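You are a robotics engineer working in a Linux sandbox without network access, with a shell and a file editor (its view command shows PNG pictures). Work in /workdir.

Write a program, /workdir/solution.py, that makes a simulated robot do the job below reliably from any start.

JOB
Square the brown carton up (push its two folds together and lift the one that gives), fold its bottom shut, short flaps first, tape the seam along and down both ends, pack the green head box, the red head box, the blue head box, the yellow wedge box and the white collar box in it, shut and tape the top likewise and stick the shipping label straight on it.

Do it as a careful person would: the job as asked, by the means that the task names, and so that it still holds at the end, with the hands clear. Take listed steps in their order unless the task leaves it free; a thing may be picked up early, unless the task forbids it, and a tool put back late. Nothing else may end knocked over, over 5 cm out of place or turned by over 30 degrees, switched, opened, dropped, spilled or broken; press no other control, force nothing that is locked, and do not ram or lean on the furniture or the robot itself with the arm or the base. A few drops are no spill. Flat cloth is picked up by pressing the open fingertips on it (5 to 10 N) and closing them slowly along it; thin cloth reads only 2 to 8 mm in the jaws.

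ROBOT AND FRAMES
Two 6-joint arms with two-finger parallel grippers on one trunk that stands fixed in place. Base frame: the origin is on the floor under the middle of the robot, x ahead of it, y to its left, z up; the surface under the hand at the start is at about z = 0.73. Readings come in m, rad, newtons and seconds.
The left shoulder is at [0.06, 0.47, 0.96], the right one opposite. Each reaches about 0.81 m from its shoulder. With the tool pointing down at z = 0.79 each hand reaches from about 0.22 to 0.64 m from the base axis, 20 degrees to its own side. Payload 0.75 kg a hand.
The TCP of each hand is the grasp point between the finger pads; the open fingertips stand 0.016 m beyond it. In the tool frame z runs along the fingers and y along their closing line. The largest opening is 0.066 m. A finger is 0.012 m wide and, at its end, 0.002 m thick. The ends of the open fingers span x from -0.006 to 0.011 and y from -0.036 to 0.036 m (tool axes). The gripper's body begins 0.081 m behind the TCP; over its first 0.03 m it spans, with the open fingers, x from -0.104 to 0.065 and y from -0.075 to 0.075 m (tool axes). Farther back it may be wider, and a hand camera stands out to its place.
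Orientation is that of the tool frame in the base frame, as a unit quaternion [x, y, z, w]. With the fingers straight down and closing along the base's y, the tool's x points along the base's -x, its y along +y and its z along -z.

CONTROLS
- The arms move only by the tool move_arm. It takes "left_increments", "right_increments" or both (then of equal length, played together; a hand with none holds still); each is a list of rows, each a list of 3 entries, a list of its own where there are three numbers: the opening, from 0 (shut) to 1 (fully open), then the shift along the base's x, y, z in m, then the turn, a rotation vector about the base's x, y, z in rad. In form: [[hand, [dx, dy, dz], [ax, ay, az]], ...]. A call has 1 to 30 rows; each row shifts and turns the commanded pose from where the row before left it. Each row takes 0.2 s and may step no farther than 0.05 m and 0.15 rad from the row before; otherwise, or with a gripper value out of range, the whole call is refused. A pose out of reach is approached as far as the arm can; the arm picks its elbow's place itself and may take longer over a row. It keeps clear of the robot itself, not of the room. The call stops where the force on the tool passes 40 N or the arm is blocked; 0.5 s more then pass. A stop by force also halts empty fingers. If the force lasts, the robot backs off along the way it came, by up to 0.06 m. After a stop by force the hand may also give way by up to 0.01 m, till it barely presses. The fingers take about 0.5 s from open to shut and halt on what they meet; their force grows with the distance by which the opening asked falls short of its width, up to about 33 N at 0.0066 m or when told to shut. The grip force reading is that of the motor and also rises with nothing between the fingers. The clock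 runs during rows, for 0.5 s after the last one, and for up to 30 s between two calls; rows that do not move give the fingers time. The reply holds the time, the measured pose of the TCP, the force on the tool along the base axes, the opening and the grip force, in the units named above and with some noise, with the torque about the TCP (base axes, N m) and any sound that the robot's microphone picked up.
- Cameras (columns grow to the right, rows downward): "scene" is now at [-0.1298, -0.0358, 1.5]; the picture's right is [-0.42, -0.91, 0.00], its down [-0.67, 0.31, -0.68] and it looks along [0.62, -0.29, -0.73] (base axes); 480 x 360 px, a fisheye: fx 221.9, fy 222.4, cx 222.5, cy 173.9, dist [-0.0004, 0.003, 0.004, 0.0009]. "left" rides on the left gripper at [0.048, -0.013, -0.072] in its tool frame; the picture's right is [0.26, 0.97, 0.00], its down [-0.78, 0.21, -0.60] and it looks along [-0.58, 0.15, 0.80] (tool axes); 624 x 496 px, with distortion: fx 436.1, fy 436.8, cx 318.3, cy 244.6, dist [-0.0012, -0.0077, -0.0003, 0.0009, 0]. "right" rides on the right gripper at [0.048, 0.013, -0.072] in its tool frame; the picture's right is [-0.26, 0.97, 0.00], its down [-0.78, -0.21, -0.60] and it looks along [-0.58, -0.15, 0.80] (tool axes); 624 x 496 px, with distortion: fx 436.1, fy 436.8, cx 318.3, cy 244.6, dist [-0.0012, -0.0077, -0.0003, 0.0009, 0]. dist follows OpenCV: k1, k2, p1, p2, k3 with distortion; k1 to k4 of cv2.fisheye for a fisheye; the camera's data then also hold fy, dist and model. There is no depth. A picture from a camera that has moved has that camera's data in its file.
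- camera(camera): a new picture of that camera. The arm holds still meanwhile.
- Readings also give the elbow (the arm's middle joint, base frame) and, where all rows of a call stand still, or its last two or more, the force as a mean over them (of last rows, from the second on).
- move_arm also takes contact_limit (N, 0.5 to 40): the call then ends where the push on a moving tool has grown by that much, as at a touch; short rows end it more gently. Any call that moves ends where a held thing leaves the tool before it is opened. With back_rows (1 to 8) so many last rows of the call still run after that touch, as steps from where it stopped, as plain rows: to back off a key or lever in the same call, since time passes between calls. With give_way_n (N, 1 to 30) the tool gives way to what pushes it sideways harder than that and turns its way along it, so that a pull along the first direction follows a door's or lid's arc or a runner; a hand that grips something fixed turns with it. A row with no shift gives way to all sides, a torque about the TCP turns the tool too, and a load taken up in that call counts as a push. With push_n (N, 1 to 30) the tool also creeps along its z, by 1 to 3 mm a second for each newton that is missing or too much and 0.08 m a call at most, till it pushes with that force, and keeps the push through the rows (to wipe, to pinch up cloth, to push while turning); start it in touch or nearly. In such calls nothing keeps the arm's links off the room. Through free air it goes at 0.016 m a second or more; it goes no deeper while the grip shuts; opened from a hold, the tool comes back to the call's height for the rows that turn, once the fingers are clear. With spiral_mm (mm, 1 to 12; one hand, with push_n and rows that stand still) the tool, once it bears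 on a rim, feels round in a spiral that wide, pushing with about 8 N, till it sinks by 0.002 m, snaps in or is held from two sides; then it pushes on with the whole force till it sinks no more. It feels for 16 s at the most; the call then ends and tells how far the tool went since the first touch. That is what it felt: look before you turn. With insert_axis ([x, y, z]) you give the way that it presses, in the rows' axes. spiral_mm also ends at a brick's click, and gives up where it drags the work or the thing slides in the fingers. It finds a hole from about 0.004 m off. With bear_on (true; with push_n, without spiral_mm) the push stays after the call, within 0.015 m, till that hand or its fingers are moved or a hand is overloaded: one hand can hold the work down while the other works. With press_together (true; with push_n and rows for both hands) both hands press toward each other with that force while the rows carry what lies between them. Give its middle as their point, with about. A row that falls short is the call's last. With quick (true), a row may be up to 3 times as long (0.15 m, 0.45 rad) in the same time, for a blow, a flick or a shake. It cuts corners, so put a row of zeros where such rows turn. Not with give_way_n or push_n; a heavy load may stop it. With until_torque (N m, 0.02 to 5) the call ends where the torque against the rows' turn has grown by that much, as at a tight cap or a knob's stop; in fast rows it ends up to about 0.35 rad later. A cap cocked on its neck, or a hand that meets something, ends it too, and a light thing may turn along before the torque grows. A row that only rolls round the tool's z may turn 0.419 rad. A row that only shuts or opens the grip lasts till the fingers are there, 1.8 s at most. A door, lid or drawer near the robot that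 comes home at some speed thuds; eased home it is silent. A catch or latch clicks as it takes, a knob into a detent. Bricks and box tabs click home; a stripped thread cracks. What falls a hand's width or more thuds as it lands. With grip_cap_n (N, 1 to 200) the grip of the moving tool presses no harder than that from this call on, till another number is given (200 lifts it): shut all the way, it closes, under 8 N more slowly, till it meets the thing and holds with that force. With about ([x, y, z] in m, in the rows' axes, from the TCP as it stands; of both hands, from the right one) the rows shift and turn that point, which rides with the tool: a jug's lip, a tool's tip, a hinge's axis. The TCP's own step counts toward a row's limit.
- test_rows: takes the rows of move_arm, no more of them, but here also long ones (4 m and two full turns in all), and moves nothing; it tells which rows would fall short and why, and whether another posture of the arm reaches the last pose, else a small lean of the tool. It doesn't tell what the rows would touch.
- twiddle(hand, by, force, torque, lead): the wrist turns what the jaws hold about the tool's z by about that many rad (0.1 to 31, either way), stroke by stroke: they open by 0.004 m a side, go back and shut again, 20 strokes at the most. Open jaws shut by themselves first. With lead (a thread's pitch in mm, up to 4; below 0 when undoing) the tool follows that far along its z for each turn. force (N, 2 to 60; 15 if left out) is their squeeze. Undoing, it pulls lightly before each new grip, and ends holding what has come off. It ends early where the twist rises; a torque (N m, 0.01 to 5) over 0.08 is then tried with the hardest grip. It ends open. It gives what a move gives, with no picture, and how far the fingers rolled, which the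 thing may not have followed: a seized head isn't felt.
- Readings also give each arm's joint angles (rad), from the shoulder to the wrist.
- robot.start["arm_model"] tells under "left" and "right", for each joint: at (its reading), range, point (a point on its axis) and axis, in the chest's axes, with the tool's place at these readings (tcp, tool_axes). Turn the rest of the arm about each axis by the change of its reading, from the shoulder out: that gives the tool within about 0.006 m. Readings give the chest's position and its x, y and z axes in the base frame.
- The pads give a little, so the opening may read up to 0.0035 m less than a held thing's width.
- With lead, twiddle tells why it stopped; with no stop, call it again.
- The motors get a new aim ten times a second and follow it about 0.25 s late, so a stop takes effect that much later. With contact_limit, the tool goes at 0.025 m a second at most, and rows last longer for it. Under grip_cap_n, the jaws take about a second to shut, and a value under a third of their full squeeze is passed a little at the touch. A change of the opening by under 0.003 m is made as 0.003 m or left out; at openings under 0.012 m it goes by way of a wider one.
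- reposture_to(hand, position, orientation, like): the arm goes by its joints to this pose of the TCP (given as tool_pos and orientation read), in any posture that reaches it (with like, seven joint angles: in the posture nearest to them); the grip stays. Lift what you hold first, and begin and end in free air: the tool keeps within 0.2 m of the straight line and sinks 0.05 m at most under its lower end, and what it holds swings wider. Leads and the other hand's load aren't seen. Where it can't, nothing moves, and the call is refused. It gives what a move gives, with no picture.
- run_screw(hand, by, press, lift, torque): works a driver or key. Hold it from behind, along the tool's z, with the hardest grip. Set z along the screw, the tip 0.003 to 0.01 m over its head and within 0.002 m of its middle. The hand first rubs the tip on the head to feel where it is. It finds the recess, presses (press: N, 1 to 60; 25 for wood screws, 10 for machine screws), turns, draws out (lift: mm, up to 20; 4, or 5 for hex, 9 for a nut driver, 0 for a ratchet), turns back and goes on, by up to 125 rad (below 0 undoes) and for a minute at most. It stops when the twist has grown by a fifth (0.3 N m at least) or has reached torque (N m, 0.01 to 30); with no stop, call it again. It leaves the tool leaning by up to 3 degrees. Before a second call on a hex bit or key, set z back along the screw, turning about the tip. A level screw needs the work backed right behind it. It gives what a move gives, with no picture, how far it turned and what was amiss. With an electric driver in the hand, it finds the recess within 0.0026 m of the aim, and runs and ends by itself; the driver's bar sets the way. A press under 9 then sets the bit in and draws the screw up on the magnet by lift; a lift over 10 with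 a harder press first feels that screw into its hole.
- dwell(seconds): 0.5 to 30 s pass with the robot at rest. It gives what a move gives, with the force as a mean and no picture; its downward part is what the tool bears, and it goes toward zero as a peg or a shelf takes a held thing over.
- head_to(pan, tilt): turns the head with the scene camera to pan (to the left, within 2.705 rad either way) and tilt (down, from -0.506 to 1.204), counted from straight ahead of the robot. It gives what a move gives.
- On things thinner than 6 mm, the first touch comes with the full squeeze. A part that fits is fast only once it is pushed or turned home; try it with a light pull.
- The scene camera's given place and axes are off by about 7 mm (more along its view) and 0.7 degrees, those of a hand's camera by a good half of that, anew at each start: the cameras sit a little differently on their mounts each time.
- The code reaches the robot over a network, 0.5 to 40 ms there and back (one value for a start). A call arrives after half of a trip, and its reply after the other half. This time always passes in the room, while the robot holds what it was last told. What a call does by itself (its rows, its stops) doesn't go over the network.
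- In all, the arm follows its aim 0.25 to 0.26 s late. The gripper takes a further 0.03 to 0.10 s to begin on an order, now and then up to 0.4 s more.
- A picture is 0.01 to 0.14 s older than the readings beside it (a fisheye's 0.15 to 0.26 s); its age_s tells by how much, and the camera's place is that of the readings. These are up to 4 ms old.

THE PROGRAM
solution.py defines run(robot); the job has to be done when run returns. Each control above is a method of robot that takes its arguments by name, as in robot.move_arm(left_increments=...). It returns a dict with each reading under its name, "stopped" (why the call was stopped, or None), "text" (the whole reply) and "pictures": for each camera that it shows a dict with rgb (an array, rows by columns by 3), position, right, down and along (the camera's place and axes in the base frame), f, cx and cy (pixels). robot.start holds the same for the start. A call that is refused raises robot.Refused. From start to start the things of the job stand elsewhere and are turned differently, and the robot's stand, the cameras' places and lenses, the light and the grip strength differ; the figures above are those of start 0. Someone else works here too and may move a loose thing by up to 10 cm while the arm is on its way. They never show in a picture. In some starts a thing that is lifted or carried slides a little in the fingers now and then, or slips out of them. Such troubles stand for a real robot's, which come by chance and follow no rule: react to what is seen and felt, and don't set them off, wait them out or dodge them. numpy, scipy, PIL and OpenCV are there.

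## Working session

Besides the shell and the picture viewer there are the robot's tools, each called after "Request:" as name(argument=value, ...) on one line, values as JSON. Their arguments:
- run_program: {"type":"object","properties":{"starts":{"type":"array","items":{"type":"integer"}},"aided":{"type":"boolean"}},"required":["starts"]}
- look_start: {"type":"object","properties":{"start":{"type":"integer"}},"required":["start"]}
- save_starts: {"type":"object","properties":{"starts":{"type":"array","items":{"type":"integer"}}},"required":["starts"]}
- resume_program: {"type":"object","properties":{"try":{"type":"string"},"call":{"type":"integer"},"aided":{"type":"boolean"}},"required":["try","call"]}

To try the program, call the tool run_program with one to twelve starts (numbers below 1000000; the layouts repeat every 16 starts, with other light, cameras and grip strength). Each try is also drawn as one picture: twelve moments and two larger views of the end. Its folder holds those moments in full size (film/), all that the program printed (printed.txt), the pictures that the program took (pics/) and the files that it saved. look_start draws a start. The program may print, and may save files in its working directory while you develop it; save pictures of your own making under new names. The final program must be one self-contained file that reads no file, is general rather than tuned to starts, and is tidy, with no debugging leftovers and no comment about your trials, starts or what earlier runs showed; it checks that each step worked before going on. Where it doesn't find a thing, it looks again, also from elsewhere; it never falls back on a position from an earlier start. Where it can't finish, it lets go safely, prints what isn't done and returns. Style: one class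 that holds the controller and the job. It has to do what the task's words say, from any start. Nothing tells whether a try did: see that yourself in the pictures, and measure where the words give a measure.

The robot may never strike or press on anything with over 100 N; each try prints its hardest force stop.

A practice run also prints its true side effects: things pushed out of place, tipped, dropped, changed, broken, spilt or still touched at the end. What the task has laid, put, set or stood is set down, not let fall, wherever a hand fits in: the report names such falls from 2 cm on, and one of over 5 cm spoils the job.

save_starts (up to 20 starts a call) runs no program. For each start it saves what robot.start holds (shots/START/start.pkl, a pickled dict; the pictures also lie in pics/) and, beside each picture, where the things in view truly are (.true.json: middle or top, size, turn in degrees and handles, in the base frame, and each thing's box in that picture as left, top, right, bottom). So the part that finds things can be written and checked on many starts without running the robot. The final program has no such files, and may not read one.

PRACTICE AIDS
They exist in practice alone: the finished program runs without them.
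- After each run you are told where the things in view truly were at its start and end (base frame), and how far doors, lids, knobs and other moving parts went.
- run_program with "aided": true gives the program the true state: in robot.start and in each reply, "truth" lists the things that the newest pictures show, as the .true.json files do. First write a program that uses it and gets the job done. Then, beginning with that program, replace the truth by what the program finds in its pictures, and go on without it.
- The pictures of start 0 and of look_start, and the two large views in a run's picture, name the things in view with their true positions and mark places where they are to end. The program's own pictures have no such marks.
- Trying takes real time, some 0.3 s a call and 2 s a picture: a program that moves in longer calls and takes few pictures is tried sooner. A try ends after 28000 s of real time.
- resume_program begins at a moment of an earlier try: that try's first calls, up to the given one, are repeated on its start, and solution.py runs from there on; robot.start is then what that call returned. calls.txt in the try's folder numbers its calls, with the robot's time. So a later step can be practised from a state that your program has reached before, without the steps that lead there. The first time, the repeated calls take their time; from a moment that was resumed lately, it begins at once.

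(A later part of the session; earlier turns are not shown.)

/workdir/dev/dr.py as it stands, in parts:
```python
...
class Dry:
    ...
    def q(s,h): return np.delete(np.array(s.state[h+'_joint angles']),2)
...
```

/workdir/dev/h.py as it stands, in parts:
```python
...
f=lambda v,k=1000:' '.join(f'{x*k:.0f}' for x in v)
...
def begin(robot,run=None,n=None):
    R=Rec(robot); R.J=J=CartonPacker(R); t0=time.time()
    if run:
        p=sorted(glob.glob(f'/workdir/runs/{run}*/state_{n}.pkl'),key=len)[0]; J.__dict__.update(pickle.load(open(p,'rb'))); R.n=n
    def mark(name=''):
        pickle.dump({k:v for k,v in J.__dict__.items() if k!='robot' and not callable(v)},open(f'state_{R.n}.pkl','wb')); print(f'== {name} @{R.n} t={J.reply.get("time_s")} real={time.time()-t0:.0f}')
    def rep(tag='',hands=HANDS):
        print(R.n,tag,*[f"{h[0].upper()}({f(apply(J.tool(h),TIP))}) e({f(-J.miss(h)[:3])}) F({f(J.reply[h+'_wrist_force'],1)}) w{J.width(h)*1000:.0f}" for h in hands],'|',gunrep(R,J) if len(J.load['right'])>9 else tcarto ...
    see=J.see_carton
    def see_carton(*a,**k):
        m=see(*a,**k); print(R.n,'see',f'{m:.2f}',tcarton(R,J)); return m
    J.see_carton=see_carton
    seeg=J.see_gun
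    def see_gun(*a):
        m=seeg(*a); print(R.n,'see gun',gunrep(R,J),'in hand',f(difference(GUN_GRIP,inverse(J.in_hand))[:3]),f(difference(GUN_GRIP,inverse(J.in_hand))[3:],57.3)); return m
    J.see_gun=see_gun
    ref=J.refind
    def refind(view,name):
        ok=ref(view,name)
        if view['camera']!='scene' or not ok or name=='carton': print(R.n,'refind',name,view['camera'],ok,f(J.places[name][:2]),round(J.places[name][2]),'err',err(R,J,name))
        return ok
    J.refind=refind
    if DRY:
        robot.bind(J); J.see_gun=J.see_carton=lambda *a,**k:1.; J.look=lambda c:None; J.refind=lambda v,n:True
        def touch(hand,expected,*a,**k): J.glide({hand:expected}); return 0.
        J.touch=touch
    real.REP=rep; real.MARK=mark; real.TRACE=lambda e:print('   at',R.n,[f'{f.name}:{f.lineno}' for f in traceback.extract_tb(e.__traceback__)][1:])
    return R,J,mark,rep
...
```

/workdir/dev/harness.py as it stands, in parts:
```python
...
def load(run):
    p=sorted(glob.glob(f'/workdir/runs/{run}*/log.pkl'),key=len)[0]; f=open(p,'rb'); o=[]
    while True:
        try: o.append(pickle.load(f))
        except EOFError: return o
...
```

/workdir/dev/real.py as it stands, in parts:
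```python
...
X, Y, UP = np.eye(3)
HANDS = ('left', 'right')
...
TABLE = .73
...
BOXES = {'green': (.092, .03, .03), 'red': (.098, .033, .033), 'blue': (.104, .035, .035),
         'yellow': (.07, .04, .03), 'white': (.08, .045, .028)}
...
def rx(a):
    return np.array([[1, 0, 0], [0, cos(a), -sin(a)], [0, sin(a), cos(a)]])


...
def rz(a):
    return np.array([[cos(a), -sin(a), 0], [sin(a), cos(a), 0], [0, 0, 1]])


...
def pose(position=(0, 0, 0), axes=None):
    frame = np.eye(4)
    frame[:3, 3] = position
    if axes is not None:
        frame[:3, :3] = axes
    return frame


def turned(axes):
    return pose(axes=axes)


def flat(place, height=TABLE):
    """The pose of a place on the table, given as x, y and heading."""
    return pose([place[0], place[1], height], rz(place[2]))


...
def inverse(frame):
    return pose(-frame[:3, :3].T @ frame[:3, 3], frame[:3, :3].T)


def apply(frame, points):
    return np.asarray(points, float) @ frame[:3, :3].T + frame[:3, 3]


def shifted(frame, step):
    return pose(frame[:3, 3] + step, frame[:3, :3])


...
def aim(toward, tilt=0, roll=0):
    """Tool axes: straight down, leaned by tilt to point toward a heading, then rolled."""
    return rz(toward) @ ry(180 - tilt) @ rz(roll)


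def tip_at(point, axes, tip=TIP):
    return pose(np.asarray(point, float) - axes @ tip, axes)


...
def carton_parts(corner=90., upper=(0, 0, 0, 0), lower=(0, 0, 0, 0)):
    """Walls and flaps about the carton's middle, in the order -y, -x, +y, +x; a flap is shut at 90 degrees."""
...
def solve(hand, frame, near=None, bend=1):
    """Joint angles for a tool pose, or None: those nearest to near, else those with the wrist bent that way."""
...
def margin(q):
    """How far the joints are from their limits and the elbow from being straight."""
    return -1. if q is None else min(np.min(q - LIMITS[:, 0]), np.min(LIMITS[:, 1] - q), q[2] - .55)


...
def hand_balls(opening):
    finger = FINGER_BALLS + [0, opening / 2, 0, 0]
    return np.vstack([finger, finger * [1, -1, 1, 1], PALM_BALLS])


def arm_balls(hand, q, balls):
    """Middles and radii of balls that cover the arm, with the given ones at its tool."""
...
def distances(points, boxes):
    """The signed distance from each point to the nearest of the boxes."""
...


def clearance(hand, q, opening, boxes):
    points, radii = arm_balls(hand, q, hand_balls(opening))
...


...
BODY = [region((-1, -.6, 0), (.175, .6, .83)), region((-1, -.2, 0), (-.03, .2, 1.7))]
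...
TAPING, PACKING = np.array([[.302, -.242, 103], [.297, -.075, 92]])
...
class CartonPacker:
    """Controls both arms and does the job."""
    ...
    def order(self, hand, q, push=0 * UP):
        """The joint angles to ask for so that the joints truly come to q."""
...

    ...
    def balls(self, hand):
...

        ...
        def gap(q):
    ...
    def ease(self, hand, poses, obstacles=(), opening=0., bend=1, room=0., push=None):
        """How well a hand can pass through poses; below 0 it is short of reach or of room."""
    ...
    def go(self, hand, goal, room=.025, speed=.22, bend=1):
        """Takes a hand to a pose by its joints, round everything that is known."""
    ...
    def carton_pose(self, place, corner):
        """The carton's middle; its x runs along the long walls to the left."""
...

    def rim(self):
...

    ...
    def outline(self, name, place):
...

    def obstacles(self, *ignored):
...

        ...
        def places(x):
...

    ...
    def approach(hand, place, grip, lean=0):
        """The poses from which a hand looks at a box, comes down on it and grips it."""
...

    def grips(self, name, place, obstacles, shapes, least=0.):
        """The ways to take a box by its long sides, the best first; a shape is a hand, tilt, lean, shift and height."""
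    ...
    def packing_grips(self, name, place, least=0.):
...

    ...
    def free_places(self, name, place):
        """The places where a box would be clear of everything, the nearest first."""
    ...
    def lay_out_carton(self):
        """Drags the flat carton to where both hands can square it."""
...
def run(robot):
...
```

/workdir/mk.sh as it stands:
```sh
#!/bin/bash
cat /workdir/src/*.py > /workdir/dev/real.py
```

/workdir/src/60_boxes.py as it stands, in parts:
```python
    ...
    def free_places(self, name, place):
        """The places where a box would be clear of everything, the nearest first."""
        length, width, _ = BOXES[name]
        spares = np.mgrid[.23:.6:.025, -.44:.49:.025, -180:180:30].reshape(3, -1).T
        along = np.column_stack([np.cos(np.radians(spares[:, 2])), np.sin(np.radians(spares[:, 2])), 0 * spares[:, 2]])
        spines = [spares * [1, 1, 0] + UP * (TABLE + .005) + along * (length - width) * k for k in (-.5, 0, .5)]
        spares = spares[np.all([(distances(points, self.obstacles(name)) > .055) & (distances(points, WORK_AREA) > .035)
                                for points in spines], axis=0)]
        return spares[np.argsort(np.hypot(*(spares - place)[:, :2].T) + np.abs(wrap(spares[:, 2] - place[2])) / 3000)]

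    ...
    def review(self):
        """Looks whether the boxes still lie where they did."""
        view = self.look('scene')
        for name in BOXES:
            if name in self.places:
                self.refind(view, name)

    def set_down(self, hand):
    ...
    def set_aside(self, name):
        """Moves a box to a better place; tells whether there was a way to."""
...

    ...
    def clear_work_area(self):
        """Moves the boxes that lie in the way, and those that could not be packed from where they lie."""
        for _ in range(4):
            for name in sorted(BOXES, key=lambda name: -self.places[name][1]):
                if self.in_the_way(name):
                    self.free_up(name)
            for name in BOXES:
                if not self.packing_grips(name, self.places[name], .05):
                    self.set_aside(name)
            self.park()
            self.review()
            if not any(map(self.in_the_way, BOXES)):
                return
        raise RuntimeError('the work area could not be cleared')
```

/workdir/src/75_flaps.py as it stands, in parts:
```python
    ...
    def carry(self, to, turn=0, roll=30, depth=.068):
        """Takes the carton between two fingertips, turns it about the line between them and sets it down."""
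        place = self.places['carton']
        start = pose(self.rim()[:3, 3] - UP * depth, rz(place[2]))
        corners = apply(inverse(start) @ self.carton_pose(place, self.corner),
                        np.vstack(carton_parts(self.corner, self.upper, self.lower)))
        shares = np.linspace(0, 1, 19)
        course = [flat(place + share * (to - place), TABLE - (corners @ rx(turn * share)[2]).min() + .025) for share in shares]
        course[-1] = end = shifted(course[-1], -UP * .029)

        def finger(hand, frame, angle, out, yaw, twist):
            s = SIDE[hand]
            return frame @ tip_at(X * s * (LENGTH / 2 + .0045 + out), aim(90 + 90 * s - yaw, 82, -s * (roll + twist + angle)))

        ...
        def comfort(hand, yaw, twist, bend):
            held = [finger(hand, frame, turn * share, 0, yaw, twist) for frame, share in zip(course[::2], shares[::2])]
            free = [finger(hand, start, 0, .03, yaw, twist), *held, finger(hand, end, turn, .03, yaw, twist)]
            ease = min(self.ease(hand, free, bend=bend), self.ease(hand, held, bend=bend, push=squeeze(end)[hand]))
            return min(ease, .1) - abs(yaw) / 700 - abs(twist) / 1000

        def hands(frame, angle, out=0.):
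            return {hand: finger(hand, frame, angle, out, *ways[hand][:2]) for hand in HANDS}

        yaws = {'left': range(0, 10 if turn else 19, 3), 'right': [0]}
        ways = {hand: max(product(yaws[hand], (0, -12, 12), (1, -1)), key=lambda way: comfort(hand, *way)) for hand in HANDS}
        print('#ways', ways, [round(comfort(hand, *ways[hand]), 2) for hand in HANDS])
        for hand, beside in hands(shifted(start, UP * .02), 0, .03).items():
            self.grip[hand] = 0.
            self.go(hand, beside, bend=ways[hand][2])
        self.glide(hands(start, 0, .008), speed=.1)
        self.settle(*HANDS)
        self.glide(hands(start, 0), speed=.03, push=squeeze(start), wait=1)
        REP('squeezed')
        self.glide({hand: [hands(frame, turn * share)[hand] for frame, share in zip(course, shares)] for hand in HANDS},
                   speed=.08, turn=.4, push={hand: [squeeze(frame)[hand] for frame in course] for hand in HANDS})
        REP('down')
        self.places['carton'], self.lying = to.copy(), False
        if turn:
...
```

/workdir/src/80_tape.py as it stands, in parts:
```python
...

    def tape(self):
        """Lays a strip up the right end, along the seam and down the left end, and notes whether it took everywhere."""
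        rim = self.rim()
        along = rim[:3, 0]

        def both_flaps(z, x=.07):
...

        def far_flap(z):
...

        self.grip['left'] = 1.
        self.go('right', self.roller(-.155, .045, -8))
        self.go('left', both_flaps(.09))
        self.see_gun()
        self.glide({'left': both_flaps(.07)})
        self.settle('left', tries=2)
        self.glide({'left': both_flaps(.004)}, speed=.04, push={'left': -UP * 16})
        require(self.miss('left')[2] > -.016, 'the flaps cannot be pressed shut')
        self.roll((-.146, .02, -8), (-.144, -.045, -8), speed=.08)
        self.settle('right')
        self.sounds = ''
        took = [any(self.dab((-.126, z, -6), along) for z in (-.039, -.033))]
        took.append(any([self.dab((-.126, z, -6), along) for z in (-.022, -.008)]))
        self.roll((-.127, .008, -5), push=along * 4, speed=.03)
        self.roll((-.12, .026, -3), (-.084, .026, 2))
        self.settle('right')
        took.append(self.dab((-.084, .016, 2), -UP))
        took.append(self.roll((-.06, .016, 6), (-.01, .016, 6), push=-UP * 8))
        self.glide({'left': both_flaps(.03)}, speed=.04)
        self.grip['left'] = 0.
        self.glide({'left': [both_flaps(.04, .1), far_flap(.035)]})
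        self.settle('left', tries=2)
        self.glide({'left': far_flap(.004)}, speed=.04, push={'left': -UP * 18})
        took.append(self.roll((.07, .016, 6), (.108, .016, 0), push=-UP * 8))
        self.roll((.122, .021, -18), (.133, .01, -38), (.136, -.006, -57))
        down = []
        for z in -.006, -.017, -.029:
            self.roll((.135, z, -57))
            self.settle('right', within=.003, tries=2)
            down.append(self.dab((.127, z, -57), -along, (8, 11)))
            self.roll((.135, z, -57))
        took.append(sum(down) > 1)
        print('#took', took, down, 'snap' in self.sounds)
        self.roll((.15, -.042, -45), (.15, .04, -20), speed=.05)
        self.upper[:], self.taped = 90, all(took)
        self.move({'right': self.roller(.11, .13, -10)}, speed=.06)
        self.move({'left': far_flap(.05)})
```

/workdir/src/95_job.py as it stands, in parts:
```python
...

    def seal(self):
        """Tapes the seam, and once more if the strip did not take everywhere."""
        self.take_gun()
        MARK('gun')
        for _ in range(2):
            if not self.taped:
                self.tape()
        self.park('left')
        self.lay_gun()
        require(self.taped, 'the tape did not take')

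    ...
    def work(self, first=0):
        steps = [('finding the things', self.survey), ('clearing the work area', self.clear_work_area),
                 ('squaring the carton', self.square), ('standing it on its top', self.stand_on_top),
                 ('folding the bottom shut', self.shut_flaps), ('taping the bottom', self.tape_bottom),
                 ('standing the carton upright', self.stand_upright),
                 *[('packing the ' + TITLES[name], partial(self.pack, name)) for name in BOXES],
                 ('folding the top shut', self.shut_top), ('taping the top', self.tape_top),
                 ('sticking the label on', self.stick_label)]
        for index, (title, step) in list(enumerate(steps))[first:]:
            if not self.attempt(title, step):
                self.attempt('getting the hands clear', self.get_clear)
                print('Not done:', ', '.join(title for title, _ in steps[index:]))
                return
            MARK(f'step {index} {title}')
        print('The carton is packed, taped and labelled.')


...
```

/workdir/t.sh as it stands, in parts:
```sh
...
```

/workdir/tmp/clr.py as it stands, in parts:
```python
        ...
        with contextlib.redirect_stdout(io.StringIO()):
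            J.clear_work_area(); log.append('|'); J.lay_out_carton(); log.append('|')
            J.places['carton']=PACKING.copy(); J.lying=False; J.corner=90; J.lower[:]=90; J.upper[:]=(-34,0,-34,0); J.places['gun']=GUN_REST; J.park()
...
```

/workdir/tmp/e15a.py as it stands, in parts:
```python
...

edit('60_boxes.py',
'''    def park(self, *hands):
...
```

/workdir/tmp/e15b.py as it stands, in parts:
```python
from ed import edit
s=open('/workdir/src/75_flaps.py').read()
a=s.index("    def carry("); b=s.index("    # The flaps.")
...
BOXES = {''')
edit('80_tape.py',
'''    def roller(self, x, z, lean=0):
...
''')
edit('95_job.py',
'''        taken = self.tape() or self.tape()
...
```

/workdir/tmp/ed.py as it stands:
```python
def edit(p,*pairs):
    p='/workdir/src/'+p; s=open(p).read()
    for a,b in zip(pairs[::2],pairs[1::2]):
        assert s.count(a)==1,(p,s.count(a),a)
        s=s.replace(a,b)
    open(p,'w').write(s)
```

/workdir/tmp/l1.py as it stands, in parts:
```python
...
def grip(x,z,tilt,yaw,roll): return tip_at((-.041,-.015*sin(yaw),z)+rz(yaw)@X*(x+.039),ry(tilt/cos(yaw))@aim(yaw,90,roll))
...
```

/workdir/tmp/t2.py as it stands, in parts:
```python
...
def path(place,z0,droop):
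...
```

```bash
cd /workdir; sed -i 's/J.refind=lambda v,n:True/J.refind=lambda v,n,**k:True/; s/def refind(view,name):/def refind(view,name,**k):/; s/ok=ref(view,name)$/ok=ref(view,name,**k)/' dev/h.py; cat tmp/tmap.py | head -40; cat > tmp/lp.py <<'EOF'
import sys; sys.dont_write_bytecode=True; sys.path.insert(0,'/workdir/dev')
from h import *
import dr,h
os.chdir('/tmp/dry'); h.DRY=True
D=dr.Dry(); R,J,mark,rep=begin(D,'090_start0',53); J.lying=False; J.corner=90
for hd in HANDS: J.offsets[hd]*=0
for top in (0,1):
  J.lower[:]=90*top
  for place in ((.302,-.242,103),(.29,-.254,107),(.315,-.254,99)):
    J.places['carton']=np.array(place); rim=J.rim(); print('top' if top else 'bottom',place)
    for nm,pt,tows in (('both',(.07,0),(180,)),('far',(.084,-.048),(142,155))):
      for tow in tows:
        out=[]
        for tilt in (45,50,55,60,66,72):
            fr=[rim@tip_at((*pt,z),aim(tow,tilt)) for z in (.05,.004)]; q=solve('left',fr[1])
            out.append(f'{tilt}: '+('-' if q is None else f"{J.ease('left',fr[:1]):.2f}/{J.ease('left',fr[1:],push=-UP*17):.2f} ({f(q[1:5],57.3)})"))
        print('  ',nm,tow,' | '.join(out))
EOF
python3 tmp/lp.py
```

```text
import sys; sys.dont_write_bytecode=True; sys.path.insert(0,'/workdir/dev')
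from h import *
import dr,h
os.chdir('/tmp/dry'); h.DRY=True
D=dr.Dry(); R,J,mark,rep=begin(D,'090_start0',165); J.offsets={h:np.zeros(6) for h in HANDS}; J.hold_gun(GUN_HELD@pose(X*.005)); J.drift={h:np.zeros(6) for h in HANDS}
def slack(hand,T,push=0*UP):
    q=solve(hand,T)
    if q is None: return -9
    J.push[hand]=push; o=J.order(hand,q); J.push[hand]=0*UP
    far=np.linalg.norm(chain(hand,o)[1][4]-SHOULDER[hand])
    return min((.603-far)*1e3 if o[2]>.2 else -9,(LIMITS[:,1]-o).min()*300,(o-LIMITS[:,0]).min()*300, (clearance(hand,o,0,FURNITURE)-.01)*1e3)
def test(place,top,left):
    J.places={'carton':np.array(place)}; J.lower[:]=90*top; rim=J.rim()
    r=min(slack('right',J.roller(*s)) for s in ((-.155,.045,-8),(-.144,-.045,-8),(-.12,.026,-3),(.108,.016,0),(.122,.021,-18),(.133,.01,-38),(.136,-.006,-57),(.135,-.029,-57),(.15,-.042,-45),(.15,.04,-20)))
    l=min(slack('left',rim@tip_at((x,y,z),aim(*a)),-UP*F) for x,y,z,a,F in left)
    return r,l
if __name__=='__main__':
  left=((.07,0,.07,(180,45),0),(.07,0,.004,(180,45),16),(.084,-.048,.035,(139,59),0),(.084,-.048,.004,(139,59),18))
  for top in (0,1):
    print('top' if top else 'bottom','cols y=-.26..-.20; entries right/left slack mm')
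    for hd in (96,100,104,108):
        for x in (.275,.29,.305,.32):
            print(hd,x,*[('%3d/%-3d'%tuple(min(99,v) for v in test((x,y,hd),top,left))) for y in np.arange(-.26,-.199,.01)])
bottom (0.302, -0.242, 103)
   both 180 45: 0.39/0.30 (42 64 12 30) | 50: 0.23/0.15 (40 70 18 21) | 55: 0.08/0.01 (39 75 33 13) | 60: -0.05/-0.10 (38 80 73 8) | 66: -0.10/-0.08 (39 84 134 11) | 72: 0.01/0.06 (40 87 154 20)
   far 142 45: -0.31/-0.02 (58 32 41 68) | 50: -0.04/0.11 (56 40 48 64) | 55: 0.09/0.20 (55 45 55 61) | 60: 0.18/0.21 (54 49 63 60) | 66: 0.27/0.21 (54 53 72 59) | 72: 0.26/0.19 (55 55 80 60)
   far 155 45: 0.18/0.31 (49 51 39 52) | 50: 0.31/0.34 (47 57 48 47) | 55: 0.41/0.35 (46 62 58 44) | 60: 0.42/0.36 (46 66 69 43) | 66: 0.43/0.35 (46 69 81 43) | 72: 0.42/0.34 (47 72 93 46)
bottom (0.29, -0.254, 107)
   both 180 45: 0.38/0.31 (43 62 1 30) | 50: 0.23/0.15 (41 68 2 21) | 55: 0.07/-0.01 (40 73 4 12) | 60: -0.09/-0.16 (39 78 16 3) | 66: -0.22/-0.16 (40 82 173 7) | 72: -0.07/-0.10 (40 85 177 17)
   far 142 45: -0.04/0.13 (54 41 40 61) | 50: 0.12/0.25 (52 48 48 57) | 55: 0.23/0.27 (51 53 56 54) | 60: 0.32/0.28 (50 57 65 52) | 66: 0.34/0.27 (51 60 75 52) | 72: 0.33/0.26 (52 63 85 54)
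   far 155 45: 0.26/0.35 (46 55 37 46) | 50: 0.38/0.37 (45 61 46 41) | 55: 0.45/0.39 (44 66 58 38) | 60: 0.42/0.38 (43 70 71 36) | 66: 0.40/0.38 (44 74 86 37) | 72: 0.43/0.38 (45 76 100 39)
bottom (0.315, -0.254, 99)
   both 180 45: 0.26/0.35 (46 56 18 35) | 50: 0.33/0.25 (44 62 26 27) | 55: 0.18/0.12 (43 68 40 20) | 60: 0.07/0.02 (42 73 65 15) | 66: 0.00/-0.00 (42 77 106 15) | 72: 0.05/0.08 (43 80 132 21)
   far 142 45: - | 50: - | 55: - | 60: - | 66: -1.00/-0.16 (69 24 65 69) | 72: -0.16/-0.07 (68 30 74 68)
   far 155 45: -1.00/-0.08 (60 29 37 64) | 50: -0.07/0.09 (57 39 45 57) | 55: 0.09/0.20 (55 45 54 53) | 60: 0.20/0.22 (54 50 63 51) | 66: 0.29/0.22 (54 55 73 50) | 72: 0.28/0.21 (54 58 84 51)
top (0.302, -0.242, 103)
   both 180 45: 0.21/0.14 (48 68 17 20) | 50: 0.06/-0.00 (47 73 31 12) | 55: -0.07/-0.11 (46 77 75 7) | 60: -0.12/-0.10 (46 81 131 10) | 66: -0.01/0.04 (47 84 153 18) | 72: 0.15/-0.09 (49 86 161 28)
   far 142 45: 0.02/0.08 (62 40 45 61) | 50: 0.13/0.10 (61 45 52 58) | 55: 0.18/0.10 (61 48 60 57) | 60: 0.18/0.10 (61 51 68 56) | 66: 0.17/0.08 (62 53 76 57) | 72: 0.15/0.05 (64 54 84 60)
   far 155 45: 0.28/0.22 (54 56 45 45) | 50: 0.31/0.23 (53 60 55 42) | 55: 0.32/0.24 (53 64 67 40) | 60: 0.32/0.23 (53 67 78 41) | 66: 0.31/0.22 (54 69 90 43) | 72: 0.29/0.19 (56 71 100 47)
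top (0.29, -0.254, 107)
   both 180 45: 0.21/0.14 (49 65 2 21) | 50: 0.05/-0.01 (48 71 3 11) | 55: -0.11/-0.17 (47 75 16 3) | 60: -0.23/-0.18 (47 79 172 6) | 66: -0.07/-0.28 (48 82 177 16) | 72: -0.11/-0.11 (50 84 178 26)
   far 142 45: 0.16/0.14 (58 47 45 53) | 50: 0.23/0.16 (57 51 53 51) | 55: 0.24/0.16 (57 55 62 49) | 60: 0.24/0.16 (57 58 71 49) | 66: 0.23/0.14 (58 60 81 51) | 72: 0.21/0.11 (60 61 90 53)
   far 155 45: 0.32/0.25 (52 60 44 39) | 50: 0.34/0.27 (51 64 56 35) | 55: 0.36/0.27 (51 68 69 34) | 60: 0.36/0.27 (51 71 83 34) | 66: 0.35/0.25 (52 74 97 37) | 72: 0.33/0.22 (54 75 108 41)
top (0.315, -0.254, 99)
   both 180 45: 0.30/0.24 (52 60 24 26) | 50: 0.16/0.10 (51 65 38 19) | 55: 0.04/0.01 (50 70 64 14) | 60: -0.01/-0.02 (50 74 100 14) | 66: 0.03/0.06 (50 77 130 19) | 72: 0.15/0.18 (52 79 144 27)
   far 142 45: - | 50: - | 55: - | 60: -0.34/-0.28 (77 18 60 68) | 66: -0.16/-0.16 (76 24 68 67) | 72: -0.09/-0.18 (77 26 76 67)
   far 155 45: -0.03/0.05 (63 37 41 55) | 50: 0.11/0.09 (61 44 50 51) | 55: 0.18/0.10 (61 48 59 49) | 60: 0.19/0.10 (60 52 69 48) | 66: 0.18/0.09 (61 55 80 48) | 72: 0.17/0.07 (62 56 90 51)
```

```bash
cd /workdir; grep -h -E "SHORT" runs/091*/printed.txt | cut -c1-150; N=5 W=230 ./t.sh 091 | grep -E "^##|taping"
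```

```text
   [190] left hand  SHORT row 13 (row 13: the arm would meet the robot's body; short by 0.015 m and 0.0 rad)
   [201] left hand  SHORT row 5 (row 5: the arm would meet the robot's body; short by 0.004 m and 0.017 rad)
   [217] left hand  SHORT row 7 (row 7: the arm would meet the robot's body; short by 0.014 m and 0.0 rad)
   [297] left hand  SHORT row 1 (row 1: the arm would meet the robot's body; short by 0.004 m and 0.0 rad)
   [308] left hand  SHORT row 4 (row 4: the arm would meet the robot's body; short by 0.014 m and 0.035 rad)
   [468] left hand  SHORT row 8 (row 8: the arm would meet the robot's body; short by 0.021 m and 0.0 rad)
   [31] left hand  SHORT row 15 (row 15: the arm would meet the robot's body; short by 0.005 m and 0.0 rad)
   [38] left hand  SHORT row 15 (row 15: the arm would meet the robot's body; short by 0.004 m and 0.0 rad)
   [462] left hand  SHORT row 10 (row 10: the arm would meet the robot's body; short by 0.022 m and 0.035 rad)
   [316] left hand  SHORT row 6 (row 6: the arm is stretched; short by 0.011 m and 0.017 rad)
   [317] left hand  SHORT row 2 (row 2: the arm is stretched; short by 0.008 m and 0.0 rad)
   [654] left hand  SHORT row 5 (row 5: joint 2 at its end (1 is at the shoulder); short by 0.016 m and 0.017 rad)
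   [694] left hand  SHORT row 7 (row 7: joint 2 at its end (1 is at the shoulder); short by 0.003 m and 0.035 rad)
   [735] left hand  SHORT row 8 (row 8: joint 2 at its end (1 is at the shoulder); short by 0.007 m and 0.087 rad)
## 091_start15 step 4 folding the bottom shut @182 t=319.8 real=543 opened:2
! taping the bottom: (left hand SHORT) at 190 [tape_bottom:1842,carry:1375]
! taping the bottom: the left hand was stopped on its way (left hand SHORT) at 201 [tape_bottom:1842,carry:1370,go:826,send:844]
! taping the bottom: (left hand SHORT) at 217 [tape_bottom:1842,carry:1375]
## 091_start19 step 12 folding the top shut @398 t=727.3 real=1260 opened:2
! taping the top: the right hand cannot reach [0.27 0.06 0.8 ] at 399 [tape_top:1861,nudge:1403,go:807]
! taping the top: the right hand cannot reach [0.27 0.06 0.8 ] at 404 [tape_top:1861,nudge:1403,go:807]
! taping the top: the right hand cannot reach [0.27 0.06 0.8 ] at 409 [tape_top:1861,nudge:1403,go:807]
## 091_start2 step 1 clearing the work area @91 t=154.1 real=280 opened:18
## 091_start22 step 11 packing the white box @391 t=716.4 real=1206 opened:2
## 091_start23 step 10 packing the yellow box @516 t=888.7 real=1515 opened:4
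! taping the bottom: (left hand SHORT) at 297 [tape_bottom:1842,carry:1377]
! taping the bottom: the left hand was stopped on its way (left hand SHORT) at 308 [tape_bottom:1842,carry:1370,go:826,send:844]
## 091_start25 step 9 packing the blue box @491 t=828.9 real=1393 opened:8
## 091_start26 step 12 folding the top shut @458 t=808.7 real=1385 opened:3
! taping the top: the right hand cannot reach [0.28 0.06 0.8 ] at 459 [tape_top:1861,nudge:1403,go:807]
! taping the top: the right hand cannot reach [0.28 0.06 0.8 ] at 464 [tape_top:1861,nudge:1403,go:807]
! taping the top: the right hand cannot reach [0.28 0.06 0.8 ] at 469 [tape_top:1861,nudge:1403,go:807]
## 091_start30 step 10 packing the yellow box @398 t=697.0 real=1193 opened:2
## 091_start4 step 12 folding the top shut @478 t=847.3 real=1449 opened:4
! taping the top: the right hand cannot reach [0.27 0.06 0.8 ] at 479 [tape_top:1861,nudge:1403,go:807]
! taping the top: the right hand cannot reach [0.27 0.06 0.8 ] at 484 [tape_top:1861,nudge:1403,go:807]
! taping the top: the right hand cannot reach [0.27 0.06 0.8 ] at 489 [tape_top:1861,nudge:1403,go:807]
## 091_start45 step 0 finding the things @29 t=63.2 real=126 opened:0
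## 091_start5 step 4 folding the bottom shut @307 t=482.9 real=845 opened:7
! taping the bottom: the right hand cannot reach [ 0.34 -0.39 1.13] at 329 [tape_bottom:1844,seal:1831,tape:1615,go:807]
! taping the bottom: (stopped in row 5 (left hand): force at 45 N at 448 [tape_bottom:1844,seal:1831,tape:1636]
! taping the bottom: the left hand was stopped on its way (stopped in row 10 (left hand): the held thing left the tool at 462 [tape_bottom:1842,carry:1370,go:826,send:844]
## 091_start8 step 12 folding the top shut @611 t=1071.9 real=1922 opened:5
! taping the bottom: (left hand SHORT) at 316 [tape_bottom:1844,seal:1831,tape:1648]
```

```bash
cd /workdir; cat > tmp/e15c.py <<'EOF'
from ed import edit
edit('80_tape.py',
'''    def tape(self):''','''    def pressing(self, x, y, directions):
        """The pose of the left fingertips on the long flaps, in the first direction that the arm can take."""
        trials = [self.rim() @ tip_at((x, y, .004), aim(*direction)) for direction in directions]
        return max(trials, key=lambda frame: min(self.ease('left', [shifted(frame, UP * .04)]),
                                                 self.ease('left', [frame], push=-UP * 17), .02))

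    def tape(self):''',
'''        rim = self.rim()
        along = rim[:3, 0]

        def both_flaps(z, x=.07):
            return rim @ tip_at((x, 0, z), aim(180, 54))

        def far_flap(z):
            return rim @ tip_at((.084, -.048, z), aim(142, 66))

''','''        along = self.rim()[:3, 0]
        both_flaps = self.pressing(.07, 0, [(180, 45), (180, 50), (180, 40)])
        far_flap = self.pressing(.084, -.048, [(140, 60), (142, 66), (148, 62), (154, 60)])
''',
"both_flaps(.09))","shifted(both_flaps, UP * .086))",
"both_flaps(.07)}","shifted(both_flaps, UP * .066)}",
"both_flaps(.004)","both_flaps",
"both_flaps(.03)}","shifted(both_flaps, UP * .026)}",
"[both_flaps(.04, .1), far_flap(.035)]","[shifted(both_flaps, UP * .036 + along * .03), shifted(far_flap, UP * .031)]",
"far_flap(.004)","far_flap",
"far_flap(.05)","shifted(far_flap, UP * .045)")
EOF
cd tmp; python3 e15c.py; cd ..; ./mk.sh; cat > tmp/fl.py <<'EOF'
import sys; sys.dont_write_bytecode=True; sys.path.insert(0,'/workdir/dev')
from h import *
import dr,h
os.chdir('/tmp/dry'); h.DRY=True
D=dr.Dry(); R,J,mark,rep=begin(D,'090_start0',53); J.lying=False; J.corner=90
print(np.degrees(J.offsets['left']))
for hd in HANDS: J.offsets[hd]*=0
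J.upper[:]=90; J.lower[:]=0
for to in (PACKING,PACKING+(.015,0,0)):
 place=TAPING; J.places['carton']=place; turn=-180
 start=pose(J.rim()[:3,3]-UP*.068,rz(place[2])); corners=apply(inverse(start)@J.carton_pose(place,90),np.vstack(carton_parts(90,J.upper,J.lower)))
 for yaw,roll in ((0,195),(9,195),(9,207),(9,180),(15,195)):
  print(yaw,roll,end=': '); q=None
  for sh in np.linspace(0,1,10):
    fr=flat(place+sh*(to-place),TABLE-(corners@rx(turn*sh)[2]).min()+(.025 if sh<1 else -.004))
    T=fr@tip_at(X*.1145,aim(180-yaw,82,-(roll+turn*sh))); q=solve('left',T,q); o=J.order('left',q,fr[:3,0]*-10)
    print(f'{margin(o):.2f}/{clearance("left",o,0,BODY)*1e3:.0f}/q5={np.degrees(o[4]):.0f}',end=' ')
  print()
EOF
python3 tmp/fl.py
```

```text
[ 0.07  -0.403  0.22  -0.127 -0.037 -0.227]
0 195: 0.15/15/q5=49 0.22/49/q5=49 0.29/47/q5=51 0.35/47/q5=55 0.40/41/q5=60 0.46/47/q5=63 0.54/52/q5=64 0.60/57/q5=66 0.61/56/q5=69 0.31/36/q5=76 
9 195: 0.45/36/q5=50 0.52/58/q5=51 0.58/60/q5=53 0.58/59/q5=57 0.53/60/q5=61 0.53/60/q5=64 0.58/67/q5=65 0.60/70/q5=67 0.58/72/q5=70 0.41/55/q5=75 
9 207: 0.45/19/q5=50 0.52/53/q5=51 0.58/61/q5=53 0.58/59/q5=57 0.53/53/q5=62 0.53/65/q5=64 0.58/68/q5=65 0.60/72/q5=67 0.58/69/q5=70 0.43/59/q5=75 
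9 180: 0.45/44/q5=50 0.52/54/q5=51 0.58/65/q5=53 0.58/62/q5=57 0.53/64/q5=61 0.53/58/q5=64 0.59/69/q5=65 0.60/71/q5=67 0.58/74/q5=70 0.14/55/q5=75 
15 195: 0.44/51/q5=52 0.52/66/q5=53 0.56/70/q5=55 0.55/70/q5=59 0.50/73/q5=63 0.50/70/q5=65 0.56/77/q5=67 0.58/81/q5=69 0.56/84/q5=72 0.41/68/q5=76 
0 195: 0.15/15/q5=49 0.23/51/q5=49 0.30/49/q5=51 0.37/50/q5=55 0.42/48/q5=60 0.49/54/q5=63 0.57/61/q5=64 0.62/66/q5=66 0.60/68/q5=69 0.34/50/q5=75 
9 195: 0.45/36/q5=50 0.53/59/q5=51 0.58/62/q5=53 0.57/63/q5=57 0.52/67/q5=61 0.52/67/q5=64 0.57/76/q5=65 0.59/80/q5=67 0.57/85/q5=70 0.42/69/q5=75 
9 207: 0.45/19/q5=50 0.52/54/q5=51 0.58/63/q5=53 0.57/64/q5=57 0.52/59/q5=61 0.52/72/q5=64 0.57/76/q5=65 0.59/82/q5=67 0.57/81/q5=70 0.42/73/q5=75 
9 180: 0.45/44/q5=50 0.53/56/q5=51 0.58/68/q5=53 0.57/66/q5=57 0.52/69/q5=61 0.52/66/q5=64 0.58/77/q5=65 0.59/81/q5=67 0.57/84/q5=70 0.18/70/q5=75 
15 195: 0.44/51/q5=52 0.52/67/q5=53 0.55/73/q5=55 0.55/74/q5=59 0.50/80/q5=63 0.50/77/q5=65 0.55/86/q5=67 0.56/91/q5=69 0.54/97/q5=71 0.40/82/q5=75 
```

```bash
cd /workdir; cat >> tmp/fl.py <<'EOF'
print()
for yaw,roll in ((0,195),(9,195),(9,207),(9,183),(15,195)):
  for out in (0,.015,.03):
   for dz in (0,.02):
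    T=shifted(start,UP*dz)@tip_at(X*(.1145+out),aim(180-yaw,82,-roll)); q=solve('left',T); P,r=arm_balls('left',q,hand_balls(0)); d=distances(P,BODY)-r
    print(yaw,roll,out,dz,f'{margin(q):.2f}',f(q,57.3),d.argmin(),f'{d.min()*1e3:.0f}',end=' | ')
  print()
EOF
python3 tmp/fl.py | tail -5
```

```text
0 195 0 0 0.14 67 49 99 167 50 22 12 -1 | 0 195 0 0.02 0.15 67 45 100 167 48 23 12 14 | 0 195 0.015 0 0.14 67 47 103 167 53 22 12 -3 | 0 195 0.015 0.02 0.15 67 44 104 167 51 22 18 11 | 0 195 0.03 0 0.14 66 46 107 167 55 21 12 -6 | 0 195 0.03 0.02 0.15 66 42 108 166 53 22 18 8 | 
9 195 0 0 0.36 63 50 96 150 51 32 12 14 | 9 195 0 0.02 0.41 63 46 98 149 50 33 12 24 | 9 195 0.015 0 0.38 62 48 100 150 54 30 12 11 | 9 195 0.015 0.02 0.44 62 45 101 149 52 32 12 22 | 9 195 0.03 0 0.41 62 47 104 150 56 29 12 8 | 9 195 0.03 0.02 0.44 62 43 105 150 54 30 12 20 | 
9 207 0 0 0.36 63 49 96 150 51 43 18 18 | 9 207 0 0.02 0.41 63 46 98 149 50 45 18 18 | 9 207 0.015 0 0.38 62 48 100 150 54 42 18 14 | 9 207 0.015 0.02 0.44 62 45 101 149 52 44 18 14 | 9 207 0.03 0 0.41 62 47 104 150 56 41 18 11 | 9 207 0.03 0.02 0.44 62 43 105 150 54 42 18 11 | 
9 183 0 0 0.36 62 50 96 150 51 20 12 15 | 9 183 0 0.02 0.41 62 47 97 149 50 21 12 20 | 9 183 0.015 0 0.38 62 48 100 150 54 18 12 12 | 9 183 0.015 0.02 0.44 62 45 101 149 52 20 12 17 | 9 183 0.03 0 0.41 61 47 104 150 56 17 12 9 | 9 183 0.03 0.02 0.45 61 44 105 149 54 19 12 14 | 
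15 195 0 0 0.34 60 51 94 139 53 38 12 25 | 15 195 0 0.02 0.39 60 48 95 138 51 40 12 34 | 15 195 0.015 0 0.36 59 49 97 139 55 36 12 22 | 15 195 0.015 0.02 0.42 59 46 99 138 53 38 12 31 | 15 195 0.03 0 0.39 59 48 101 140 57 35 12 19 | 15 195 0.03 0.02 0.44 59 45 102 139 55 36 12 28 | 
```

```bash
cd /workdir; grep -h '#yaw' runs/09[01]*/printed.txt | sort | uniq -c; cat > tmp/e15d.py <<'EOF'
from ed import edit
edit('75_flaps.py',
'''            free = [finger(hand, start, 0, .03, yaw, twist), *held, finger(hand, end, turn, .03, yaw, twist)]
''','''            free = [finger(hand, beside, 0, .03, yaw, twist), finger(hand, start, 0, .008, yaw, twist),
                    *held, finger(hand, end, turn, .03, yaw, twist)]
''',
'''        corners = apply(inverse(start)''','''        beside = shifted(start, UP * .02)
        corners = apply(inverse(start)''',
'range(0, 10 if turn else 19, 3)','range(0, 13 if turn else 19, 3)',
'''        for hand, beside in hands(shifted(start, UP * .02), 0, .03).items():
            self.grip[hand] = 0.
            self.go(hand, beside, bend=ways[hand][2])
''','''        for hand, frame in hands(beside, 0, .03).items():
            self.grip[hand] = 0.
            self.go(hand, frame, bend=ways[hand][2])
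''')
EOF
cd tmp; python3 e15d.py; cd ..; ./mk.sh; cat >> dev/h.py <<'EOF'
_plan=real.plan
def plan_(start,goal,gap,room):
    a,b=gap(start),gap(goal)
    if min(a,b)<-.003: print('#gap',f'{a*1e3:.0f} {b*1e3:.0f}',[f'{f.name}:{f.lineno}' for f in traceback.extract_stack() if 'real' in f.filename][-3:-1])
    return _plan(start,goal,gap,room)
real.plan=plan_
EOF
time python3 dev/dr.py v | grep -E "DRY|^#|Trouble|   at|tight|dry|== step" | cut -c1-200; (for s in "0 1 2 3" "4 5 6 7" "8 9 10 11" "12 13 14 15"; do python3 tmp/clr.py $s > tmp/clr_${s%% *}.txt 2>&1 & done; wait; cat tmp/clr_0.txt tmp/clr_4.txt tmp/clr_8.txt tmp/clr_12.txt); nproc
```

```text
     32 #yaw {'left': 0, 'right': 0}
      1 #yaw {'left': 4.5, 'right': 0}
      3 #yaw {'left': 7.5, 'right': 0}
      9 #yaw {'left': 9.0, 'right': 0}
dry ok 675.0000000000008
#ways {'left': (0, 0, 1), 'right': (0, 0, 1)} [0.1, 0.1]
== step 3 standing it on its top @101 t=73 real=2
#gap -13 39 ['start_long_flaps:1511', 'reach_flaps:1476']
#gap -13 39 ['start_long_flaps:1511', 'reach_flaps:1476']
== step 4 folding the bottom shut @125 t=137 real=3
#ways {'left': (3, 0, 1), 'right': (0, 0, 1)} [0.1, 0.1]
#took [True, True, True, True, True, True] [True, True, True] False
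== step 5 taping the bottom @174 t=246 real=5
#ways {'left': (12, 0, 1), 'right': (0, 0, 1)} [0.08, 0.1]
#gap 199 -17 ['stand_upright:1908', 'carry:1397']
#gap 20 -17 ['stand_upright:1908', 'carry:1397']
== step 6 standing the carton upright @193 t=308 real=7
#gap 4 -4 ['attempt:1967', 'pack:1744']
== step 7 packing the green box @203 t=327 real=8
#gap 6 -3 ['attempt:1967', 'pack:1744']
== step 8 packing the red box @213 t=345 real=8
#gap 7 -13 ['attempt:1967', 'pack:1744']
== step 9 packing the blue box @223 t=366 real=9
#gap 5 -4 ['attempt:1967', 'pack:1744']
== step 10 packing the yellow box @233 t=385 real=9
#gap 4 -6 ['attempt:1967', 'pack:1744']
== step 11 packing the white box @243 t=404 real=10
#gap -11 32 ['start_long_flaps:1511', 'reach_flaps:1476']
== step 12 folding the top shut @272 t=480 real=10
#nudge left 50 9
#nudge right 28 11
#took [True, True, True, True, True, True] [True, True, True] False
== step 13 taping the top @324 t=609 real=13
#way right 0 -90 -0.034 1.0
#gap 77 -14 ['lay_label:1837', 'take_label:1819']
== step 14 sticking the label on @348 t=675 real=14
tight work:1983/attempt:1967/tape_top:1922/seal:1889/tape:1690 left 0.08 [ 52.  65.  48.  62.  59. -96.]
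0 red(28 24) yellow(56 29) | | 8
1 red(38 24) yellow(46 16) green(56 11) | | 8
2 yellow(48 14) red(26 26) white(58 16) green(36 29) | | 8
3 red(28 24) blue(43 18) green(26 34) yellow(48 26) | | 8
4 red(56 18) blue(28 24) yellow(56 -39) | | 11
5 yellow(38 21) white(28 26) red(58 26) | | 8
6 blue(38 24) yellow(53 9) green(58 18) red(56 -44) | | 9
7 yellow(38 21) white(48 11) red(58 16) blue(33 34) | | 7
8 red(46 29) blue(53 6) green(26 26) yellow(38 24) | | 11
9 red(26 26) yellow(48 18) white(56 16) | | 11
10 green(40 18) red(28 24) blue(50 26) white(58 16) | | 10
11 green(28 26) yellow(58 16) white(56 29) | | 5
12 yellow(28 24) red(40 18) green(28 34) | | 9
13 green(28 24) red(46 31) yellow(58 14) | | 9
14 blue(28 24) red(48 11) green(43 21) yellow(56 -36) whiteX | | whiteX RuntimeError('the white box cannot be reached') 11
15 red(26 26) yellow(46 16) green(56 21) white(53 -19) | | 6
2
real	0m14.929s
user	0m14.886s
sys	0m0.150s
```

```bash
cd /workdir; cat > tmp/w14.py <<'EOF'
import sys; sys.dont_write_bytecode=True; sys.path.insert(0,'/workdir/dev')
from h import *
import dr,h
os.chdir('/tmp/dry'); h.DRY=True
L=pickle.load(open('/workdir/tmp/layouts.pkl','rb'))
D=dr.Dry(); R,J,mark,rep=begin(D,'090_start0',29)
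for s in range(16): print(s,*[f'{k[0]}({f(v[:2],100)} {v[2]:.0f})' for k,v in L[s].items()])
J.places={k:v.copy() for k,v in L[14].items()}
for k in BOXES:
    if k!='white': del J.places[k]
p=J.places['white']
print([(w[0],w[2]) for w in J.packing_grips('white',p,-1)])
for hand in HANDS:
  for toward in (0,180):
    out=[]
    for tilt in (0,20,30,40,50):
        grip=turned(rz(toward))@pose((0,0,.026),aim(0,tilt)); P=J.approach(hand,p,grip)
        out.append(f"{tilt}: {J.ease(hand,P):.2f}/{J.ease(hand,P,J.obstacles('white','carton'),.067):.2f}")
    print(hand,toward,out)
J.lying=False; J.corner=90; J.upper[:]=90; J.places['carton']=TAPING; print(J.outline('carton',TAPING))
EOF
python3 tmp/w14.py
```

```text
0 c(36 -14 90) g(46 14 -101) r(27 17 -108) b(44 23 -171) y(62 7 177) w(55 20 10) l(58 -4 0) g(32 -58 10)
1 c(40 -11 99) g(56 11 -137) r(26 10 177) b(28 26 -116) y(43 9 -81) w(49 26 -105) l(57 -4 -20) g(30 -53 2)
2 g(28 -2 -10) r(25 10 74) b(42 23 42) y(35 13 24) w(39 4 -47) l(58 -6 -30) g(34 -66 22) c(36 -20 74)
3 c(30 -18 83) g(25 0 74) r(27 14 47) b(41 13 111) y(50 6 75) w(54 18 -119) l(57 -7 -31) g(35 -63 -8)
4 c(40 -29 63) g(53 8 -59) r(41 12 -84) b(27 -3 46) y(45 -7 75) w(43 24 114) l(58 -18 -9) g(36 -71 22)
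5 c(32 -20 114) g(53 15 -99) r(47 6 -2) b(45 26 -57) y(34 16 123) w(33 6 112) l(59 -11 20) g(40 -65 17)
6 c(41 -28 63) g(40 -3 93) r(27 -8 22) b(33 14 -103) y(44 6 8) w(48 17 -130) l(62 -13 -39) g(34 -69 5)
7 c(41 -16 102) g(48 27 22) r(62 15 -35) b(33 33 151) y(34 10 102) w(47 9 46) l(59 -6 11) g(31 -59 -4)
8 c(40 -19 91) g(26 -4 -161) r(39 8 122) b(44 -1 -169) y(37 23 162) w(52 17 -179) l(55 -19 2) g(34 -66 20)
9 g(41 18 -96) r(25 17 -108) b(40 28 20) y(29 3 -157) w(55 10 -82) l(54 -4 0) g(27 -58 10) c(30 -14 90)
10 c(39 -14 70) g(35 13 152) r(23 8 100) b(43 4 -9) y(40 31 -114) w(58 16 -91) l(57 -1 -36) g(33 -56 -12)
11 c(36 -19 90) g(27 14 64) r(40 24 -152) b(50 18 -109) y(37 8 104) w(49 9 6) l(58 -10 0) g(32 -63 10)
12 c(36 -14 90) g(28 0 -12) r(37 17 99) b(57 14 100) y(27 20 20) w(41 29 45) l(58 -4 0) g(32 -58 10)
13 c(36 -9 90) g(30 17 -179) r(46 11 -108) b(43 22 -165) y(58 13 81) w(54 27 59) l(58 0 0) g(32 -53 10)
14 c(38 -22 88) g(26 -8 -140) r(37 4 -33) b(28 16 -77) y(55 -24 149) w(52 -2 -154) l(62 -12 1) g(36 -73 29)
15 c(34 -10 88) g(39 6 -172) r(28 17 170) b(38 27 -6) y(41 15 132) w(52 -17 42) l(62 7 26) g(32 -54 9)
[]
left 0 ['0: -1.00/-1.00', '20: -1.00/-1.00', '30: -1.00/-1.00', '40: -1.00/-1.00', '50: -1.00/-1.00']
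left 180 ['0: -1.00/-1.00', '20: -1.00/-1.00', '30: -1.00/-1.00', '40: -1.00/-1.00', '50: -1.00/-1.00']
right 0 ['0: -1.00/-1.00', '20: -1.00/-1.00', '30: -1.00/-1.00', '40: -1.00/-1.00', '50: -1.00/-1.00']
right 180 ['0: -1.00/-1.00', '20: 0.02/0.02', '30: 0.13/0.13', '40: 0.09/0.09', '50: 0.07/0.07']
(array([[-0.225, -0.974,  0.   ,  0.302],
       [ 0.974, -0.225,  0.   , -0.242],
       [ 0.   ,  0.   ,  1.   ,  0.817],
       [ 0.   ,  0.   ,  0.   ,  1.   ]]), array([0.114, 0.079, 0.087]))
```

```bash
cd /workdir; cat > tmp/e15e.py <<'EOF'
from ed import edit
edit('60_boxes.py','-.44:.49:.025','-.49:.49:.025')
EOF
cd tmp; python3 e15e.py; cd ..; ./mk.sh; python3 tmp/clr.py 14 4 6; cat > tmp/g17.py <<'EOF'
import sys; sys.dont_write_bytecode=True; sys.path.insert(0,'/workdir/dev')
from h import *
import dr,h,x,io,contextlib
os.chdir('/tmp/dry'); h.DRY=True
go=CartonPacker.go
def go2(s,hand,goal,*a,**k):
    q=solve(hand,goal,bend=k.get('bend',1)); P,r=arm_balls(hand,q,s.balls(hand))
    for nm,ob in zip(['b0','b1','leaf',*s.places],s.obstacles()):
        d=distances(P,[ob])-r
        if d.min()<-.012: print('DBG',hand,nm,d.argmin(),f(P[d.argmin()]),d.min().round(3),s.upper,s.lower,s.corner,ob[1],file=sys.stderr)
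    return go(s,hand,goal,*a,**k)
CartonPacker.go=go2
with contextlib.redirect_stdout(io.StringIO()): x.run(dr.Dry())
EOF
python3 tmp/g17.py
```

```text
14 blue(28 24) red(48 11) green(43 21) yellow(56 -36) whiteX | | whiteX RuntimeError('the white box cannot be reached') 4
4 red(56 19) blue(28 24) yellow(56 -39) | | 4
6 blue(38 24) yellow(53 9) green(58 19) red(56 -44) | | 5DBG left carton 25 295 -24 912 -0.013 [-34.   0. -34.   0.] [90. 90. 90. 90.] 90 [0.114 0.121 0.085]
```

```bash
cd /workdir; cat > tmp/w14.py <<'EOF'
import sys; sys.dont_write_bytecode=True; sys.path.insert(0,'/workdir/dev')
from h import *
import dr,h
os.chdir('/tmp/dry'); h.DRY=True
L=pickle.load(open('/workdir/tmp/layouts.pkl','rb'))
D=dr.Dry(); R,J,mark,rep=begin(D,'090_start0',29)
J.places={k:v.copy() for k,v in L[14].items()}
for k in BOXES:
    if k!='white': del J.places[k]
p=J.places['white']; name='white'
spares=J.free_places(name,p); spares=spares[spares[:,1]<0]; print(len(spares))
shapes = product(HANDS, (20, 0, 30, 40, 50, -15, -30), (0, -10, 10, -20, 20), (0, -.018), [.026])
ways=J.grips(name,p,J.obstacles(name,'carton'),shapes); print(len(ways))
ok=[s for s in spares if J.packing_grips(name,s,.1)]; print(len(ok),sorted({(round(s[0]*100),round(s[1]*100),int(s[2])%180) for s in ok}))
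for hand,grip,lean in ways[:8]:
    print(hand,f(grip[:3,2],100),lean,[(round(s[0]*100),round(s[1]*100),int(s[2])) for s in ok if J.ease(hand,J.approach(hand,s,grip),J.obstacles(name),.067)>.1])
EOF
python3 tmp/w14.py
```

```text
12
30
10 [(56, -46, 90), (56, -44, 90), (56, -42, 90), (56, -39, 90), (56, -36, 90)]
right -50 0 -87 0 [(56, -36, -90), (56, -39, -90), (56, -42, -90), (56, -42, 90), (56, -44, 90), (56, -46, 90)]
right -50 0 -87 0 [(56, -36, -90), (56, -39, -90), (56, -42, -90), (56, -42, 90), (56, -44, 90), (56, -46, 90)]
right -64 0 -77 0 []
right -34 0 -94 0 [(56, -36, -90), (56, -36, 90), (56, -39, -90), (56, -39, 90), (56, -42, -90), (56, -42, 90), (56, -44, -90), (56, -44, 90), (56, -46, 90)]
right -50 0 -87 0 [(56, -36, -90), (56, -36, 90), (56, -39, 90), (56, -42, 90), (56, -44, 90), (56, -46, 90)]
right -34 0 -94 0 [(56, -36, -90), (56, -36, 90), (56, -39, -90), (56, -39, 90), (56, -42, -90), (56, -42, 90), (56, -44, -90), (56, -44, 90), (56, -46, 90)]
right -77 0 -64 0 []
right -64 0 -77 0 []
```

```bash
cd /workdir; cat > tmp/e15f.py <<'EOF'
from ed import edit
edit('60_boxes.py','''        """Moves the boxes that lie in the way, and those that could not be packed from where they lie."""
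''','',
'''            for name in BOXES:
                if not self.packing_grips(name, self.places[name], .05):
                    self.set_aside(name)
''','')
edit('95_job.py','''    def seal(self):''','''    def lay_out(self):
        """Makes room, lays the flat carton ready and moves the boxes that could not be packed from where they lie."""
        self.clear_work_area()
        self.lay_out_carton()
        for name in BOXES:
            if not self.packing_grips(name, self.places[name], .05):
                self.set_aside(name)

    def seal(self):''',"('clearing the work area', self.clear_work_area)","('laying the things out', self.lay_out)")
EOF
cd tmp; python3 e15f.py; cd ..; ./mk.sh; sed -i "s/J.clear_work_area(); log.append('|'); J.lay_out_carton(); log.append('|')/J.lay_out(); log.append('|')/" tmp/clr.py; python3 tmp/clr.py 0 1 2 3 4 5 6 7 > tmp/clr_0.txt & python3 tmp/clr.py 8 9 10 11 12 13 14 15; wait; cat tmp/clr_0.txt; python3 dev/dr.py | tail -3
```

```text
8 red(46 29) blue(53 6) green(26 26) yellow(38 24) | 4
9 red(26 26) yellow(48 19) white(56 16) | 5
10 green(40 19) red(28 24) blue(50 26) white(58 16) | 5
11 green(28 26) yellow(58 16) white(56 29) | 4
12 yellow(28 24) red(40 19) green(28 34) | 4
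13 green(28 24) red(46 31) yellow(58 14) | 4
14 blue(28 24) red(48 11) green(43 21) yellow(53 -26) white(56 -36) | 5
15 red(26 26) yellow(46 16) green(56 21) white(53 -19) | 5
0 red(28 24) yellow(56 29) | 4
1 red(38 24) yellow(46 16) green(56 11) | 5
2 yellow(48 14) red(26 26) white(58 16) green(36 29) | 5
3 red(28 24) blue(43 19) green(26 34) yellow(48 26) | 5
4 red(56 19) blue(28 24) yellow(56 -39) | 5
5 yellow(38 21) white(28 26) red(58 26) | 4
6 blue(38 24) yellow(53 9) green(58 19) red(56 -44) | 5
7 yellow(38 21) white(48 11) red(58 16) blue(33 34) | 3
#way right 0 -90 -0.034 1.0
#gap 77 -14 ['lay_label:1833', 'take_label:1815']
tight work:1987/attempt:1971/tape_top:1926/seal:1893/tape:1686 left 0.08 [ 52.  65.  48.  62.  59. -96.]
```

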